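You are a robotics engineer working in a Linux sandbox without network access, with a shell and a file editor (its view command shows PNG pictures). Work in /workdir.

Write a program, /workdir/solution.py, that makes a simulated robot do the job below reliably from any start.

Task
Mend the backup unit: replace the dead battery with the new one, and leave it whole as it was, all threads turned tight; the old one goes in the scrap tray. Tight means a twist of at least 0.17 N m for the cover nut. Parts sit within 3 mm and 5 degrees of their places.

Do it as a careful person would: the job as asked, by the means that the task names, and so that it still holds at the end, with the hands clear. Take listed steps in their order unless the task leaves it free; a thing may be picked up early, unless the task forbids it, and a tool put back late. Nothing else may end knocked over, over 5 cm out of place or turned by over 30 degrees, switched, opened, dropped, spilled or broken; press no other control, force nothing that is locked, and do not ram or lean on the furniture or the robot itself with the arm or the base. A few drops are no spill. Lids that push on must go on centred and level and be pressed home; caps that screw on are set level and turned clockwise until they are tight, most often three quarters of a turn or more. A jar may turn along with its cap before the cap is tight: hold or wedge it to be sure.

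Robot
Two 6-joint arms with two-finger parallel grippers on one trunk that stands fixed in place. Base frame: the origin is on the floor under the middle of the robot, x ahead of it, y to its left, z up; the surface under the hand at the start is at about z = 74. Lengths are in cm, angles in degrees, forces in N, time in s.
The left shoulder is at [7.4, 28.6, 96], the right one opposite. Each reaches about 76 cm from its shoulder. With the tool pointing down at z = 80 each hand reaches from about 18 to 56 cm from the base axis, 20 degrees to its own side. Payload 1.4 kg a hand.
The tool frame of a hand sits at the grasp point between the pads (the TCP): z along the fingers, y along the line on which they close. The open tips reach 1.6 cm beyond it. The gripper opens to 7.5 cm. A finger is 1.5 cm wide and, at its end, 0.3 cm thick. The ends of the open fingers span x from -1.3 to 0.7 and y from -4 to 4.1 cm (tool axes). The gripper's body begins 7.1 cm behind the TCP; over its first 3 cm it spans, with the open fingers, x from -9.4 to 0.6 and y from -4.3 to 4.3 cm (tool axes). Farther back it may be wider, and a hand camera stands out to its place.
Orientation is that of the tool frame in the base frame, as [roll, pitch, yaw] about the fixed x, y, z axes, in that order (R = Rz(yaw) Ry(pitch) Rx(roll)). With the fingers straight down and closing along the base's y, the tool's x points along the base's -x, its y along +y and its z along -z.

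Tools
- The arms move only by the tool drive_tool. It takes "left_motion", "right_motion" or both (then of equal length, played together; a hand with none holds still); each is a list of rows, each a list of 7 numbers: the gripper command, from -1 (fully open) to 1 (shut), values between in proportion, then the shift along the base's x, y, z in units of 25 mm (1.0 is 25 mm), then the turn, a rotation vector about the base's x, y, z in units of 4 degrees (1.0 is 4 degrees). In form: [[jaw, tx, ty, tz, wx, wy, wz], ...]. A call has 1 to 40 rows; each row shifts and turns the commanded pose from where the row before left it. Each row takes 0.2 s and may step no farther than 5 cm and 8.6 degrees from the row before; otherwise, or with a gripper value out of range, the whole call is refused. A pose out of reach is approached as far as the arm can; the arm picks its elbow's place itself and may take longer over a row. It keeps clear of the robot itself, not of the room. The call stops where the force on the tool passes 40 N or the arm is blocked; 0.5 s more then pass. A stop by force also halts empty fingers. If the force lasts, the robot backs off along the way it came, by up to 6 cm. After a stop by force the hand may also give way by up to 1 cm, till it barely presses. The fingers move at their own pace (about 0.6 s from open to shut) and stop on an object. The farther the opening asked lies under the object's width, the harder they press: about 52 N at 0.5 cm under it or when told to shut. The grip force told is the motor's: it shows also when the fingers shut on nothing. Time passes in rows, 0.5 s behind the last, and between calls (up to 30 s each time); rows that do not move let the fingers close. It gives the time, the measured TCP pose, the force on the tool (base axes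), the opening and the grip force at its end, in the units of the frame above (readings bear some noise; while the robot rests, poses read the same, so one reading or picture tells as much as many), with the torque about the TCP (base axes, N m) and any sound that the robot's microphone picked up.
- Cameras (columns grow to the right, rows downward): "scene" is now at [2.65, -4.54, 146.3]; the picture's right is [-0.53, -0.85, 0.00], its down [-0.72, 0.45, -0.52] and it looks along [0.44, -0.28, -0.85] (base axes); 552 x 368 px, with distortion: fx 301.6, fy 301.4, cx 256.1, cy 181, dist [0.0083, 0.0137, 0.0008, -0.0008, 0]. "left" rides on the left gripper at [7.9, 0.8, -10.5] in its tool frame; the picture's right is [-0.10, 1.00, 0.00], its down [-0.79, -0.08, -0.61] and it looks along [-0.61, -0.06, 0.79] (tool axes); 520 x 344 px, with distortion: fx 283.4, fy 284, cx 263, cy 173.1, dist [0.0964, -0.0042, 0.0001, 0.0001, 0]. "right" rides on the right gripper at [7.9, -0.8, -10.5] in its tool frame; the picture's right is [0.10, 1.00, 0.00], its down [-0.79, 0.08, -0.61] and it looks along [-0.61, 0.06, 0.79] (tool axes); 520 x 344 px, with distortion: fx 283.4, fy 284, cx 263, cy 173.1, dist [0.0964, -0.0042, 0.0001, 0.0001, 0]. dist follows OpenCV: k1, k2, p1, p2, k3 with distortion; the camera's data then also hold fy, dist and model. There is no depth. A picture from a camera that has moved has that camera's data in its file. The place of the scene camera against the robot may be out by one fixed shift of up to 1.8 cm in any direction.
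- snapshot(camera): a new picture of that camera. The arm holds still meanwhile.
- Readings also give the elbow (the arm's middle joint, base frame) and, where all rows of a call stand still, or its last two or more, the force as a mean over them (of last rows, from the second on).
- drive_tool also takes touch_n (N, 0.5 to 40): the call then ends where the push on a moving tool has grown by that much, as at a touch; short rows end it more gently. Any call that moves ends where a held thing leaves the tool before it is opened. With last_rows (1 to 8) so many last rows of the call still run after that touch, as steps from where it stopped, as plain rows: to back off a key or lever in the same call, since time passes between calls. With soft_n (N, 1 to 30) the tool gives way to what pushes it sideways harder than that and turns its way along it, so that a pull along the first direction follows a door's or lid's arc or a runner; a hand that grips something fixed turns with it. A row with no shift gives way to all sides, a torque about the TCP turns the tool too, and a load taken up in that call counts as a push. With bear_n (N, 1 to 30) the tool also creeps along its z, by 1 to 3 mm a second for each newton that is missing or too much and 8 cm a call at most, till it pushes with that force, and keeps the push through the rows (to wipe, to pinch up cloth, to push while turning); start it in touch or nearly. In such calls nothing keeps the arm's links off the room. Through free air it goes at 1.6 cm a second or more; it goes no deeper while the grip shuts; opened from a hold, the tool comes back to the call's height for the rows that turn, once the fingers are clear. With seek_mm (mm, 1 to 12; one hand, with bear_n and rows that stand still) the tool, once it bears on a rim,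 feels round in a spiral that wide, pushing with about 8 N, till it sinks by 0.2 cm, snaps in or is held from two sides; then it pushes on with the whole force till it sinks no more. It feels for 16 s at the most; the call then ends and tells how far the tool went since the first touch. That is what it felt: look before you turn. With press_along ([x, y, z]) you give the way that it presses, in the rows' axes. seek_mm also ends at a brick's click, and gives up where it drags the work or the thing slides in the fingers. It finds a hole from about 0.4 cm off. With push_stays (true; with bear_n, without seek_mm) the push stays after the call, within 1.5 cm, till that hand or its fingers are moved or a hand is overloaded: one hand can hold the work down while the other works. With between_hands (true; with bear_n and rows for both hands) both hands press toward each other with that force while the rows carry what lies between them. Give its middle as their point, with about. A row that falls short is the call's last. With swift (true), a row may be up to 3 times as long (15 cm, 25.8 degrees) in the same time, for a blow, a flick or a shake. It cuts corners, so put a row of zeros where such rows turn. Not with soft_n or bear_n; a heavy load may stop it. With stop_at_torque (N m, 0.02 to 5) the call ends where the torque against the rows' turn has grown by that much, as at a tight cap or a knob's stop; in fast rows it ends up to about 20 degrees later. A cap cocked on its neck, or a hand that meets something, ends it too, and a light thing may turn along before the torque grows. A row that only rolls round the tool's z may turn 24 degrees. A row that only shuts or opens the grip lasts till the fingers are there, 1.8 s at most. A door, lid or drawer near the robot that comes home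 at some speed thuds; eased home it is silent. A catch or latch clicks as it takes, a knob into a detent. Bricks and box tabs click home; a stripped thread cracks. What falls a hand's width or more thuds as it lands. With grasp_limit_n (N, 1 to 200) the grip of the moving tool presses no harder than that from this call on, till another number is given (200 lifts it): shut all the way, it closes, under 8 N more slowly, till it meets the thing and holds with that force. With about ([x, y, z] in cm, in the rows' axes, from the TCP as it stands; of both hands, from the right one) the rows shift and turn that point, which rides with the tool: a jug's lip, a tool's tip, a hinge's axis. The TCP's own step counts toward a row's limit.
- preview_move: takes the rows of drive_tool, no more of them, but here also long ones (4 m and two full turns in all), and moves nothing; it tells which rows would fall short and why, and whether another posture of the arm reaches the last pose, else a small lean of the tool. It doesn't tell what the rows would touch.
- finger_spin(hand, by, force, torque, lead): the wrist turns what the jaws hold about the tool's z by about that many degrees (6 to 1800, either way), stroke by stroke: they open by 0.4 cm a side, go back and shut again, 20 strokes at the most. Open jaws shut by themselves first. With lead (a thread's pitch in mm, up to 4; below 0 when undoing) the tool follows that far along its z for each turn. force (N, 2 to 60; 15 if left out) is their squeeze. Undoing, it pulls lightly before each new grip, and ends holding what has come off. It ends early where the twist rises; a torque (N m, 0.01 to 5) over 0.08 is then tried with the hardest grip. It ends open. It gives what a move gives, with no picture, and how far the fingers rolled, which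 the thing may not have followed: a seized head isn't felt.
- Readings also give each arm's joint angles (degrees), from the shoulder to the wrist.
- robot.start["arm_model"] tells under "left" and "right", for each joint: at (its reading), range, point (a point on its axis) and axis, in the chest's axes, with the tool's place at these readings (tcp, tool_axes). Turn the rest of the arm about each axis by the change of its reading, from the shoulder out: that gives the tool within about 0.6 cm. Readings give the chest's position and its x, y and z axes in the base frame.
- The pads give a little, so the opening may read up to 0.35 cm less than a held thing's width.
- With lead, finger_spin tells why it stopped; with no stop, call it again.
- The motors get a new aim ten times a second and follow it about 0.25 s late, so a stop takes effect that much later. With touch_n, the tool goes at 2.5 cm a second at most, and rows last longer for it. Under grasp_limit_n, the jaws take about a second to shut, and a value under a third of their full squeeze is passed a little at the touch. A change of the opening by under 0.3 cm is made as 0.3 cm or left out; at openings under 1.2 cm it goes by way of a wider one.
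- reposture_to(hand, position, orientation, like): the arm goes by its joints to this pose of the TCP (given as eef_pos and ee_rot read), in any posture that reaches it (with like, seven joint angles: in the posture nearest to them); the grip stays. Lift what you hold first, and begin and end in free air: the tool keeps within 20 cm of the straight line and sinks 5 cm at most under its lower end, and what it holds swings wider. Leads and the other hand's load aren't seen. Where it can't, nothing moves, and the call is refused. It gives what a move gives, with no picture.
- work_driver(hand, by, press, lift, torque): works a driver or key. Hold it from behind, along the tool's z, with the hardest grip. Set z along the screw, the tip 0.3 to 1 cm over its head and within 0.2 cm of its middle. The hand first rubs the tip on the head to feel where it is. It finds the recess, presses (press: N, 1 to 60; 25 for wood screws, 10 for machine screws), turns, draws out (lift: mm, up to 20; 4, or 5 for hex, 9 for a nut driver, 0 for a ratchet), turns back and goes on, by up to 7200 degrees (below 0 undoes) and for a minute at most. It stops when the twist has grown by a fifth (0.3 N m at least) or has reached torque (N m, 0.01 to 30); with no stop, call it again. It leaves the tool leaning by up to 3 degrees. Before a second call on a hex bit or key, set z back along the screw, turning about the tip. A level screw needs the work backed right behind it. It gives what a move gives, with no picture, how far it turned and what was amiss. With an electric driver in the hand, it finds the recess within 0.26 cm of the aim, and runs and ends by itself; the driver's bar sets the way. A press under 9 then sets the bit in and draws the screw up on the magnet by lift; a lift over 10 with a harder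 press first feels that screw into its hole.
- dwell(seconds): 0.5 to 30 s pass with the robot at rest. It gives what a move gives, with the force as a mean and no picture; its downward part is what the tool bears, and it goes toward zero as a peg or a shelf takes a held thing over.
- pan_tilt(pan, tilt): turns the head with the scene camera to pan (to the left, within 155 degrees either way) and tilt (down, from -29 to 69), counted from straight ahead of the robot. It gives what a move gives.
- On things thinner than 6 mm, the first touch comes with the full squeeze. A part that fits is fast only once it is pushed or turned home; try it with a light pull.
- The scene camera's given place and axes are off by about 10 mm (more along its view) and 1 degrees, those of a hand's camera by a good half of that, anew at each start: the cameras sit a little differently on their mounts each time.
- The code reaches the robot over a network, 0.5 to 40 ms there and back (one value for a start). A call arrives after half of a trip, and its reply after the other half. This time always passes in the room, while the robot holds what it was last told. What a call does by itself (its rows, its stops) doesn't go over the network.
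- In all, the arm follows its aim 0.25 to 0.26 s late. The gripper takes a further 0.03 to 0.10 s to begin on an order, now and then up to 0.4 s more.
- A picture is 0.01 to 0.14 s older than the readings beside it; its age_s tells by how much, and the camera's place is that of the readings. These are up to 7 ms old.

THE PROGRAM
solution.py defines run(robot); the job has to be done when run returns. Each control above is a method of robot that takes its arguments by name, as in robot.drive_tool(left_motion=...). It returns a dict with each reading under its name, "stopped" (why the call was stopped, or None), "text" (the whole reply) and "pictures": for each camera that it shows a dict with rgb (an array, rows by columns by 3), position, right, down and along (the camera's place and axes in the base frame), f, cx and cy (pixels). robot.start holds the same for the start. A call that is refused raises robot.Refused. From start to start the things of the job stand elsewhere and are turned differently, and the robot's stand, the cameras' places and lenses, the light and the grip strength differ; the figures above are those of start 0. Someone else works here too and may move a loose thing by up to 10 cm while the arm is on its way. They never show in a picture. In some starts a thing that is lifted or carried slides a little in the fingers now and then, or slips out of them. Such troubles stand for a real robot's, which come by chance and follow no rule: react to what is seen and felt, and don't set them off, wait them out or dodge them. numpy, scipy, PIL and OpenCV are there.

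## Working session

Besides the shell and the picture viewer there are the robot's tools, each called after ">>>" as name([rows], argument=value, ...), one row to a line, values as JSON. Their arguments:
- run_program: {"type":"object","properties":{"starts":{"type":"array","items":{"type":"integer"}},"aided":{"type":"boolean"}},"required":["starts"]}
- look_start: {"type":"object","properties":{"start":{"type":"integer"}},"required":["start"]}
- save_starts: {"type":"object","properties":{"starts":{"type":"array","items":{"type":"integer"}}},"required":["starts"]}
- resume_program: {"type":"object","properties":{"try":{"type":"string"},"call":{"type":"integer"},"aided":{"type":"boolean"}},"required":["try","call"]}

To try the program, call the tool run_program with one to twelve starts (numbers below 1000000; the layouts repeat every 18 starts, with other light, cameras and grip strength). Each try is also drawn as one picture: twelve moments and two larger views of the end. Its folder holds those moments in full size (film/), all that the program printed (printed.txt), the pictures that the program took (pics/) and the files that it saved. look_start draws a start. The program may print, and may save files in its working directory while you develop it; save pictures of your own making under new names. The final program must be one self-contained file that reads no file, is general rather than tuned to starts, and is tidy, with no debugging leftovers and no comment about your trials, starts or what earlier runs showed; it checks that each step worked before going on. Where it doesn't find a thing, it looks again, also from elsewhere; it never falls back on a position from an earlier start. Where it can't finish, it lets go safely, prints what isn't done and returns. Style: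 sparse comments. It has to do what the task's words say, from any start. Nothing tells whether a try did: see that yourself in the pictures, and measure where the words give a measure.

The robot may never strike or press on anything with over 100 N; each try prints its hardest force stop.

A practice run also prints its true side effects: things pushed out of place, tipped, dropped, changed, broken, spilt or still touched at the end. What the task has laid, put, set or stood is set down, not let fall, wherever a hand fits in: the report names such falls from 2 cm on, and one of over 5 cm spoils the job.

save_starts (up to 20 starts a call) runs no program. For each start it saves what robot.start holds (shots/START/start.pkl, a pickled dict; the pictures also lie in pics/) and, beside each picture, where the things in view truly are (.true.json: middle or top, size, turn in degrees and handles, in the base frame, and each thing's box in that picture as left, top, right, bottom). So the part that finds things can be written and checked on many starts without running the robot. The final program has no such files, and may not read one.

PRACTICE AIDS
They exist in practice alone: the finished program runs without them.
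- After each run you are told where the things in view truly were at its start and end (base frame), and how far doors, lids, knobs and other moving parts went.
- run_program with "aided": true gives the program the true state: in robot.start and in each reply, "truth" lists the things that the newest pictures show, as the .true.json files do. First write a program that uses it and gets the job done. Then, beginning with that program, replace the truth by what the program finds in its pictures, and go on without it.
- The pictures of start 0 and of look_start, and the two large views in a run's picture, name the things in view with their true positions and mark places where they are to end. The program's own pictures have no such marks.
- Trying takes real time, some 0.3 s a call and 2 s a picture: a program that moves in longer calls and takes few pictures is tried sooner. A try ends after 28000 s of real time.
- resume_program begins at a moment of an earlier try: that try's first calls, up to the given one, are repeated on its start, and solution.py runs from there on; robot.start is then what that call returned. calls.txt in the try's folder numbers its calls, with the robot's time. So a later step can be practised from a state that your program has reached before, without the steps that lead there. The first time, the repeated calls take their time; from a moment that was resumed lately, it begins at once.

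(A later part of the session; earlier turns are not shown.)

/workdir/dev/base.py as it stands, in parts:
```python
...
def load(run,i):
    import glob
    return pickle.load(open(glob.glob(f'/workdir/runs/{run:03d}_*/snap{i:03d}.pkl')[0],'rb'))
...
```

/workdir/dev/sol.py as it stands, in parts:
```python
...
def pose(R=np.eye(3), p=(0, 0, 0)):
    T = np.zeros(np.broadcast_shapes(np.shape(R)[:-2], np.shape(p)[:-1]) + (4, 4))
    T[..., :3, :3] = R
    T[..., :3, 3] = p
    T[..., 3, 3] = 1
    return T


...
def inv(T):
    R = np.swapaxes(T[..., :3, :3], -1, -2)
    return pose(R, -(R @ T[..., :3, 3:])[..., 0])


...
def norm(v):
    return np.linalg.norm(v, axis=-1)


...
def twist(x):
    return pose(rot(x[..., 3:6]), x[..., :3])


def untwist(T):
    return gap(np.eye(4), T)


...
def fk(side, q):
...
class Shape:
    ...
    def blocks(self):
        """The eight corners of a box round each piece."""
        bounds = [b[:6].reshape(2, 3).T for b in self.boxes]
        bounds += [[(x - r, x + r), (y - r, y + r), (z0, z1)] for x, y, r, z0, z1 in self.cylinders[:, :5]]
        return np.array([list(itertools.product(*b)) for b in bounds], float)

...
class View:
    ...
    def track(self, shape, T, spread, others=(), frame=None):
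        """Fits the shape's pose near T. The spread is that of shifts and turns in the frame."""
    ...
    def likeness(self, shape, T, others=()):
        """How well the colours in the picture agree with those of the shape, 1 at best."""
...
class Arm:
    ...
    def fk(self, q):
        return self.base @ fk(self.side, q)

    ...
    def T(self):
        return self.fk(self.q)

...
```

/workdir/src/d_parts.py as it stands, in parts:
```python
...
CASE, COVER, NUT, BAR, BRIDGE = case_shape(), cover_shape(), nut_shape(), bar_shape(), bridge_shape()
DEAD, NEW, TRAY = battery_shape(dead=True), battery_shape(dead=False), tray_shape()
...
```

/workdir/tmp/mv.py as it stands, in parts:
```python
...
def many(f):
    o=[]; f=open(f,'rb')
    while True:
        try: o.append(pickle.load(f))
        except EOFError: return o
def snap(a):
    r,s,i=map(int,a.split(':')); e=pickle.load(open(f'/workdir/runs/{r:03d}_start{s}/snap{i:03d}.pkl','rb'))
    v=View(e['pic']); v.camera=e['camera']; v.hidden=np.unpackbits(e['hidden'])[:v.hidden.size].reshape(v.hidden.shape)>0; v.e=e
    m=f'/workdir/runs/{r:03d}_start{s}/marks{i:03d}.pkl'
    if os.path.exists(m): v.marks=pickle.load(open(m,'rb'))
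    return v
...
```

```bash
cd /workdir/tmp && python mv.py 3 1 29:18:64 29:23:60 29:23:62 29:23:63 29:21:32 29:21:58; awk '$1>=352 && $1<=395' ../runs/029_start23/log.txt | grep -v -E "nudged|snap" | tr -s ' ' | cut -c1-130
```

```text
352 614 gauge clamp bar fit 0.85 47 in tool [-0.07 -0. -0.18 0.04 0.86 0.03] width 1.29
352 614 see backup unit 0.40 fit 0.75 303 like 0.84 [ 0.04 -0.1 0.05 0.39 -0.2 0.24] err [ 0.04 -0.05 0.1 0.41]
354 616 gauge clamp bar fit 0.85 45 in tool [ 0.03 0. -0.02 -0.01 -0.19 -0.06] width 1.29
354 616 see backup unit 0.40 fit 0.75 319 like 0.83 [ 0.06 0.07 0.05 0.43 -0.26 -0.08] err [ 0.07 -0.03 0.1 0.33]
358 619 above clamp bar 0 (0, 0) [-0.05 0. 4.22 -0.07 -0.1 0.09]
359 621 landed [-0.09 0.08 3.89 0.2 0.3 0.44] [-1.6 -0.4 6.3]
360 624 rubbed [ 0.01 0.05 3.88 0.35 -0.04 0.31] [ 6. -0.8 3.6]
365 628 above clamp bar 1 (0, 0) [-0.06 0.02 4.28 -0.3 0.9 -0.1 ]
366 630 landed [-0.24 0.11 3.77 0.04 1.06 0.55] [2.1 1.3 8.6]
367 633 rubbed [-0.06 0.04 3.86 0.25 -0.14 -0.03] [ 4.7 -0.4 1.9]
370 636 above clamp bar 2 (0, 0) [-0.04 -0.02 4.29 -0.15 0.72 -0.12]
371 637 landed [-0.07 -0.08 3.83 0.17 0.7 -0.07] [0.5 1.8 6.3]
372 641 rubbed [ 0.08 -0.02 3.87 0.07 -0.4 0.03] [ 4.3 -0.2 1.1]
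374 642 gauge clamp bar fit 0.86 46 in tool [ 0.04 -0. -0.05 0.05 0.4 0.11] width 1.29
374 642 see backup unit 0.40 fit 0.72 324 like 0.81 [ 0.04 0.05 0.09 0.38 -0.26 0.1 ] err [ 0.09 -0.02 0.14 0.44]
377 644 above clamp bar 3 [0.1 0. ] [ 0.11 -0.02 4.46 -0.35 0.36 0.04]
378 646 landed [0.03 0.11 3.8 0.32 0.95 0.42] [-1.4 1.1 4.7]
379 649 rubbed [0.15 0.05 3.82 0.16 0.01 0.27] [6.8 0.2 1.8]
384 654 above clamp bar 4 [-0.09 0.08] [-0.17 0.08 4.24 -0.41 0.94 -0.27]
385 655 landed [-0.11 0.13 3.81 0.22 1.04 0.5 ] [0.6 2. 6.8]
386 659 rubbed [ 0.01 0.06 3.88 0.44 -0.32 0.26] [6.9 1.2 2.3]
391 663 above clamp bar 5 [ 0.01 -0.14] [-0.03 -0.17 4.32 0.27 0.98 -0.23]
392 664 landed [ 0.11 -0.31 3.27 0.18 0.41 0.05] [0.3 1. 1.7]
394 668 press clamp bar 3 [-0.07 0.05 -0.09 0.28 0. -0.16] [-3.6 -1.9 3.5]
395 669 press clamp bar 6 [-0.08 0.06 -0.14 0.29 0.1 -0.11] [-1.1 -0.8 5.3]
```

View /workdir/tmp/a.png

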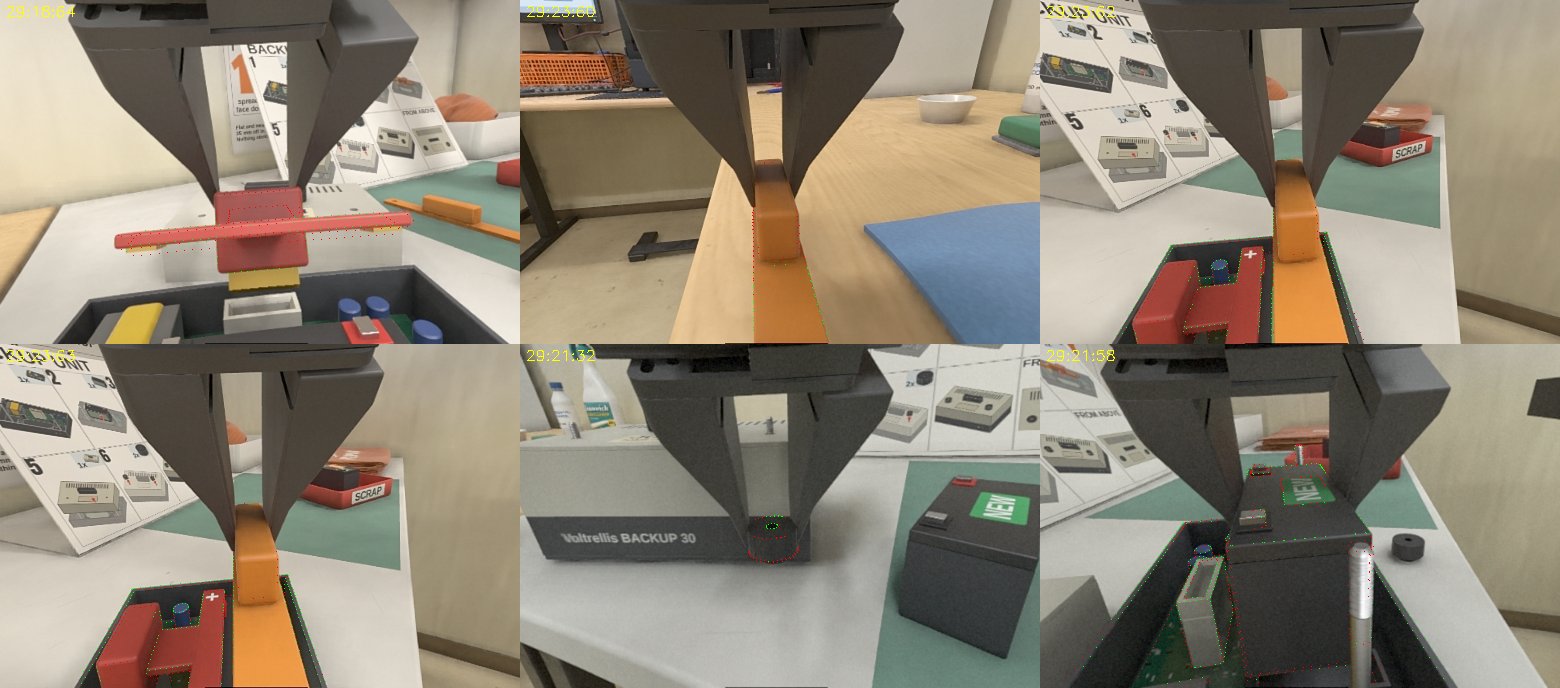

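```bash
cd /workdir/tmp && cat > g3.py <<'E'
from mv import *
import time,sol
SH={'left nut':NUT,'right nut':NUT,'cover':COVER,'clamp bar':BAR,'contact bridge':BRIDGE,'dead battery':DEAD,'new battery':NEW,'backup unit':CASE,'scrap tray':TRAY}
cases=[]
for r,s in ((28,22),(28,19),(28,28),(29,21),(29,31),(29,18),(29,23),(29,25)):
    tr=[t for t in many(f'/workdir/runs/{r:03d}_start{s}/tracks.pkl') if t['kind']=='gauge' and t['spread'][0]<.3]
    seen={}
    for t in tr:
        k=t['thing']; seen[k]=seen.get(k,0)+1
        if (r,s)==(29,18) and t['n']>52: continue
        if seen[k] in (2,4) or t['fit']<.5: cases.append((r,s,t))
SP=[(0.25,0.06,0.25,0.7,2.5,1),(0.9,0.08,0.9,1,3,1.5),(0.5,0.08,0.5,1,10,1.5)]
rng=np.random.default_rng(int(sys.argv[1])); out=[]; t0=time.time()
for r,s,t in cases[int(sys.argv[1])::2]:
    v=snap(f"{r}:{s}:{t['n']}"); sh=SH[t['thing']]; others=[(SH[n],U) for n,U in t['others']]; F=t['frame']
    true=t['out'] if t['fit']>.5 else t['T']
    for sig in (0,1,1):
        d=sig*rng.normal(size=6)*[.55,0,.55,0,5,0]*(.5 if sh is NUT else 1)
        prior=F@twist(d)@inv(F)@true; res=[]
        for sp in SP:
            m=v.track(sh,prior,sp,others,F); c=pose(p=sh.blocks().mean((0,1)))
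            res.append((m.fit,m.count,v.likeness(sh,m.T,others),untwist(inv(F)@m.T@inv(true)@F),untwist(inv(F)@m.T@inv(prior)@F)))
        out.append((t['thing'],(r,s,t['n']),sig,d,res))
pickle.dump(out,open(f'g3_{sys.argv[1]}.pkl','wb')); print(len(out),time.time()-t0)
E
(OMP_NUM_THREADS=1 python g3.py 0 & OMP_NUM_THREADS=1 python g3.py 1; wait)
cat > g4.py <<'E'
import pickle,numpy as np,collections
O=pickle.load(open('g3_0.pkl','rb'))+pickle.load(open('g3_1.pkl','rb'))
def old(r): return 0 if r[0][0]>.55 else (1 if r[1][0]>.4 else -1)
def mk(a,b,c,bias,early):
    def f(r):
        if r[0][0]>early: return 0
        return int(np.argmax([x[0]*x[1]**a*max(x[2],.05)**b*(bias if i==0 else 1)*np.exp(-c*((x[4]/[.9,1,.9,9,10,9])**2).sum()) for i,x in enumerate(r)]))
    return f
def ev(name,f,v=False):
    st=collections.defaultdict(lambda:[0,0,0,0])
    for th,k,sig,d,r in O:
        i=f(r); e=r[i][3] if i>=0 else d; bad=np.linalg.norm(e[:3])>.3 or abs(e[4])>3.5
        s=st[th.split()[-1]]; s[2*sig]+=bad; s[2*sig+1]+=1
    print(name,dict(st),np.sum(list(st.values()),0))
ev('old',old); ev('oracle',lambda r:int(np.argmin([np.linalg.norm(x[3][:3])/.3+abs(x[3][4])/3.5 for x in r])))
for a in (0,.5,1):
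  for b in (0,1):
    for bias,early in ((1.15,.65),(1.15,1),(1.3,1)): ev(f'{a} {b} {bias} {early}',mk(a,b,.03,bias,early))
E
python g4.py
```

```text
147 69.80447912216187
147 71.13425350189209
old {'battery': [np.int64(0), 26, np.int64(5), 52], 'nut': [np.int64(0), 28, np.int64(7), 56], 'bar': [np.int64(0), 15, np.int64(14), 30], 'bridge': [np.int64(0), 15, np.int64(4), 30], 'cover': [np.int64(0), 14, np.int64(6), 28]} [  0  98  36 196]
oracle {'battery': [np.int64(0), 26, np.int64(1), 52], 'nut': [np.int64(0), 28, np.int64(0), 56], 'bar': [np.int64(0), 15, np.int64(5), 30], 'bridge': [np.int64(0), 15, np.int64(1), 30], 'cover': [np.int64(0), 14, np.int64(2), 28]} [  0  98   9 196]
0 0 1.15 0.65 {'battery': [np.int64(0), 26, np.int64(4), 52], 'nut': [np.int64(0), 28, np.int64(3), 56], 'bar': [np.int64(0), 15, np.int64(14), 30], 'bridge': [np.int64(0), 15, np.int64(2), 30], 'cover': [np.int64(0), 14, np.int64(5), 28]} [  0  98  28 196]
0 0 1.15 1 {'battery': [np.int64(0), 26, np.int64(3), 52], 'nut': [np.int64(0), 28, np.int64(2), 56], 'bar': [np.int64(0), 15, np.int64(11), 30], 'bridge': [np.int64(0), 15, np.int64(2), 30], 'cover': [np.int64(0), 14, np.int64(4), 28]} [  0  98  22 196]
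0 0 1.3 1 {'battery': [np.int64(0), 26, np.int64(4), 52], 'nut': [np.int64(0), 28, np.int64(4), 56], 'bar': [np.int64(0), 15, np.int64(12), 30], 'bridge': [np.int64(0), 15, np.int64(3), 30], 'cover': [np.int64(0), 14, np.int64(5), 28]} [  0  98  28 196]
0 1 1.15 0.65 {'battery': [np.int64(0), 26, np.int64(4), 52], 'nut': [np.int64(0), 28, np.int64(3), 56], 'bar': [np.int64(0), 15, np.int64(14), 30], 'bridge': [np.int64(0), 15, np.int64(2), 30], 'cover': [np.int64(0), 14, np.int64(5), 28]} [  0  98  28 196]
0 1 1.15 1 {'battery': [np.int64(0), 26, np.int64(3), 52], 'nut': [np.int64(0), 28, np.int64(2), 56], 'bar': [np.int64(0), 15, np.int64(12), 30], 'bridge': [np.int64(0), 15, np.int64(2), 30], 'cover': [np.int64(0), 14, np.int64(2), 28]} [  0  98  21 196]
0 1 1.3 1 {'battery': [np.int64(0), 26, np.int64(4), 52], 'nut': [np.int64(0), 28, np.int64(3), 56], 'bar': [np.int64(0), 15, np.int64(12), 30], 'bridge': [np.int64(0), 15, np.int64(2), 30], 'cover': [np.int64(0), 14, np.int64(4), 28]} [  0  98  25 196]
0.5 0 1.15 0.65 {'battery': [np.int64(0), 26, np.int64(4), 52], 'nut': [np.int64(0), 28, np.int64(3), 56], 'bar': [np.int64(0), 15, np.int64(14), 30], 'bridge': [np.int64(0), 15, np.int64(1), 30], 'cover': [np.int64(0), 14, np.int64(5), 28]} [  0  98  27 196]
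0.5 0 1.15 1 {'battery': [np.int64(0), 26, np.int64(3), 52], 'nut': [np.int64(0), 28, np.int64(2), 56], 'bar': [np.int64(0), 15, np.int64(11), 30], 'bridge': [np.int64(0), 15, np.int64(1), 30], 'cover': [np.int64(0), 14, np.int64(4), 28]} [  0  98  21 196]
0.5 0 1.3 1 {'battery': [np.int64(0), 26, np.int64(4), 52], 'nut': [np.int64(0), 28, np.int64(4), 56], 'bar': [np.int64(0), 15, np.int64(12), 30], 'bridge': [np.int64(0), 15, np.int64(3), 30], 'cover': [np.int64(0), 14, np.int64(5), 28]} [  0  98  28 196]
0.5 1 1.15 0.65 {'battery': [np.int64(0), 26, np.int64(4), 52], 'nut': [np.int64(0), 28, np.int64(3), 56], 'bar': [np.int64(0), 15, np.int64(14), 30], 'bridge': [np.int64(0), 15, np.int64(1), 30], 'cover': [np.int64(0), 14, np.int64(5), 28]} [  0  98  27 196]
0.5 1 1.15 1 {'battery': [np.int64(0), 26, np.int64(3), 52], 'nut': [np.int64(0), 28, np.int64(2), 56], 'bar': [np.int64(0), 15, np.int64(12), 30], 'bridge': [np.int64(0), 15, np.int64(1), 30], 'cover': [np.int64(0), 14, np.int64(2), 28]} [  0  98  20 196]
0.5 1 1.3 1 {'battery': [np.int64(0), 26, np.int64(4), 52], 'nut': [np.int64(0), 28, np.int64(3), 56], 'bar': [np.int64(0), 15, np.int64(12), 30], 'bridge': [np.int64(0), 15, np.int64(3), 30], 'cover': [np.int64(0), 14, np.int64(4), 28]} [  0  98  26 196]
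1 0 1.15 0.65 {'battery': [np.int64(0), 26, np.int64(4), 52], 'nut': [np.int64(0), 28, np.int64(3), 56], 'bar': [np.int64(0), 15, np.int64(14), 30], 'bridge': [np.int64(0), 15, np.int64(1), 30], 'cover': [np.int64(0), 14, np.int64(5), 28]} [  0  98  27 196]
1 0 1.15 1 {'battery': [np.int64(0), 26, np.int64(3), 52], 'nut': [np.int64(0), 28, np.int64(2), 56], 'bar': [np.int64(0), 15, np.int64(12), 30], 'bridge': [np.int64(0), 15, np.int64(1), 30], 'cover': [np.int64(0), 14, np.int64(4), 28]} [  0  98  22 196]
1 0 1.3 1 {'battery': [np.int64(0), 26, np.int64(5), 52], 'nut': [np.int64(0), 28, np.int64(4), 56], 'bar': [np.int64(0), 15, np.int64(12), 30], 'bridge': [np.int64(0), 15, np.int64(3), 30], 'cover': [np.int64(0), 14, np.int64(5), 28]} [  0  98  29 196]
1 1 1.15 0.65 {'battery': [np.int64(0), 26, np.int64(4), 52], 'nut': [np.int64(0), 28, np.int64(3), 56], 'bar': [np.int64(0), 15, np.int64(14), 30], 'bridge': [np.int64(0), 15, np.int64(1), 30], 'cover': [np.int64(0), 14, np.int64(5), 28]} [  0  98  27 196]
1 1 1.15 1 {'battery': [np.int64(0), 26, np.int64(3), 52], 'nut': [np.int64(0), 28, np.int64(2), 56], 'bar': [np.int64(0), 15, np.int64(11), 30], 'bridge': [np.int64(0), 15, np.int64(1), 30], 'cover': [np.int64(0), 14, np.int64(2), 28]} [  0  98  19 196]
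1 1 1.3 1 {'battery': [np.int64(0), 26, np.int64(4), 52], 'nut': [np.int64(0), 28, np.int64(3), 56], 'bar': [np.int64(0), 15, np.int64(12), 30], 'bridge': [np.int64(0), 15, np.int64(3), 30], 'cover': [np.int64(0), 14, np.int64(4), 28]} [  0  98  26 196]
```

```bash
cd /workdir/tmp && awk '$1>=58 && $1<=68' ../runs/029_start32/log.txt | tr -s ' ' | cut -c1-150 | tail -12; python - <<'E'
from mv import *
for m in many('/workdir/runs/029_start32/moves3.pkl'):
    if 56<=m['call']<=67 or 113<=m['call']<=115:
        print(m['call'],m['arm'],m['rows'],'raw',m['raw'].round(),'at',m['mode']['at'].round(),fk(-1,m['raw'])[:3,3].round(1),m['F'],m['M'],bool(m['stopped']))
E
grep -E "^(60|61|62) " ../runs/029_start32/calls.txt | cut -c1-300;  grep -E "see new battery" ../runs/029_start32/log.txt | tr -s ' ' | cut -c1-130 | sed 's/see new battery//' | head -0; python - <<'E'
from mv import *
last=None
for i in range(15,40):
    try: v=snap(f'29:32:{i}')
    except FileNotFoundError: break
    for t in v.e['truth']:
        if t['name']=='new battery' and (t['centre'],t['yaw'])!=last: last=(t['centre'],t['yaw']); print(i,v.e['r']['clock'],last)
E
```

```text
58 112 route new battery NONE
58 112 route new battery NONE
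58 112 push right [70.8 -6.64 78.99] [70.02 2.32 78.99] [ 19. 69. 61. 1. 69. -107.] expect [74.48 6.75] -120.29
60 123 travel left 0 0 [-55. -5. 92. 75. 90. 0.] miss [-0.04 0.17 -0.33 0.19 -0.12 0.05]
61 125 STOPPED stopped in row 6 (right hand): the arm was blocked; the commanded pose is now the measured one
61 125 travel right 0 0 [ 18. 63. 60. 7. 69. -107.] miss [-67.06 -63.78 28.73 66.3 17.93 96.78]
62 126 STOPPED stopped in row 3 (right hand): the arm was blocked; the commanded pose is now the measured one
62 126 travel right 0 0 [ 18. 63. 60. 7. 69. -107.] miss [-65.37 -62.31 28.09 64.57 17.64 94.42]
63 131 travel right 0 0 [ 18. 63. 60. 7. 69. -107.] miss [ 0.06 0.52 -1.22 1.18 0.03 -0.09]
64 131 snap 18 right
64 131 see new battery 0.40 fit 0.89 205 like 0.70 [-0.14 0.24 0.03 -0.1 -0.03 -0.75] err [0.19 0.48 0.03 0.1 ]
67 140 pushed [ 0.07 -0.96 -1. -0.99 1.18 -1.13] [-15.8 -9.3 3.7]
56 right 2 raw [-54.  -6.  92.  77.  86.  -1.] at [-55.  -5.  92.  75.  91.   1.] [ 22.1 -50.4 105.4] [5.8 4.5 0.6] [-0.5   0.19  0.41] False
57 left 19 raw [19. 41. 76. 25. 82. -6.] at [19. 40. 76. 24. 82. -5.] [57.5 -9.8 89. ] [-3.1  1.2  0.6] [0.05 0.1  0.01] False
59 right 1 raw [-56.  -6.  93.  77.  90.   0.] at [-54.  -6.  92.  77.  86.  -1.] [ 20.7 -51.4 105.4] [ 0.6 -1.2  1.9] [0.23 0.04 0.1 ] False
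60 left 19 raw [-55.  -5.  91.  76.  89.   3.] at [-55.  -5.  92.  76.  89.   3.] [ 21.8 -51.6 105.6] [ 1.2  0.3 -0.1] [ 0.02 -0.1  -0.05] False
61 right 42 raw [-49.  -0.  89.  73.  88. -10.] at [  18.   63.   61.    7.   70. -106.] [ 25.6 -52.3 104.7] [-0.2  0.6  0.1] [0.03 0.05 0.  ] True
62 right 22 raw [-47.   1.  89.  71.  87. -12.] at [  18.   63.   61.    7.   70. -106.] [ 27.  -52.6 104.4] [ 0.6 -0.6  0. ] [ 0.    0.03 -0.04] True
63 right 22 raw [  19.   64.   59.    8.   70. -107.] at [  18.   63.   61.    7.   70. -106.] [70.7 -6.4 84.1] [1.  0.4 1.1] [-0.11  0.21 -0.16] False
65 right 7 raw [  19.   69.   63.   -1.   70. -106.] at [  19.   69.   62.   -0.   71. -105.] [70.1 -6.5 78.7] [-6.5 -2.3  2.6] [-0.03  0.05  0.01] False
66 right 3 raw [  19.   69.   62.   -1.   71. -105.] at [  19.   69.   62.   -0.   71. -105.] [70.2 -6.4 78.8] [-6.9 -2.5  0.6] [ 0.02 -0.08  0.05] False
67 right 25 raw [ 27.  79.  42.   9.  78. -99.] at [  28.   78.   43.    8.   77. -100.] [69.8  1.7 78.2] [-15.8  -9.3   3.7] [ 0.1  -0.09  0.15] False
113 left 20 raw [-55.  -5.  92.  76.  89.   3.] at [-55.  -5.  92.  76.  89.   3.] [ 21.9 -51.5 105.6] [3.1 2.1 2.2] [ 0.01 -0.07  0.  ] False
114 right 23 raw [-44.   5.  86.  67.  88. -13.] at [ 20.  66.  64. -10.  81. -95.] [ 29.9 -53.6 104. ] [ 1.9 -1.3  1.5] [-0.01 -0.03  0.01] True
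115 right 21 raw [ 20.  65.  64.  -9.  80. -95.] at [ 20.  66.  64. -10.  81. -95.] [72.3 -7.4 83.9] [-2.4 -1.   0. ] [-0.03  0.02 -0.09] False
60 123.4 s drive_tool
61 125.0 s drive_tool
62 126.1 s drive_tool
15 79.3 ([73.0, -1.5, 76.8], -92.0)
17 112.4 ([73.0, 0.7, 76.8], -97.0)
19 160.1 ([74.5, 6.1, 76.8], -118.0)
21 193.7 ([73.5, 0.1, 76.8], -103.0)
23 225.9 ([73.4, -1.6, 76.8], -104.0)
25 254.6 ([73.8, 0.1, 76.8], -109.0)
27 292.6 ([75.0, 3.8, 76.8], -106.0)
```

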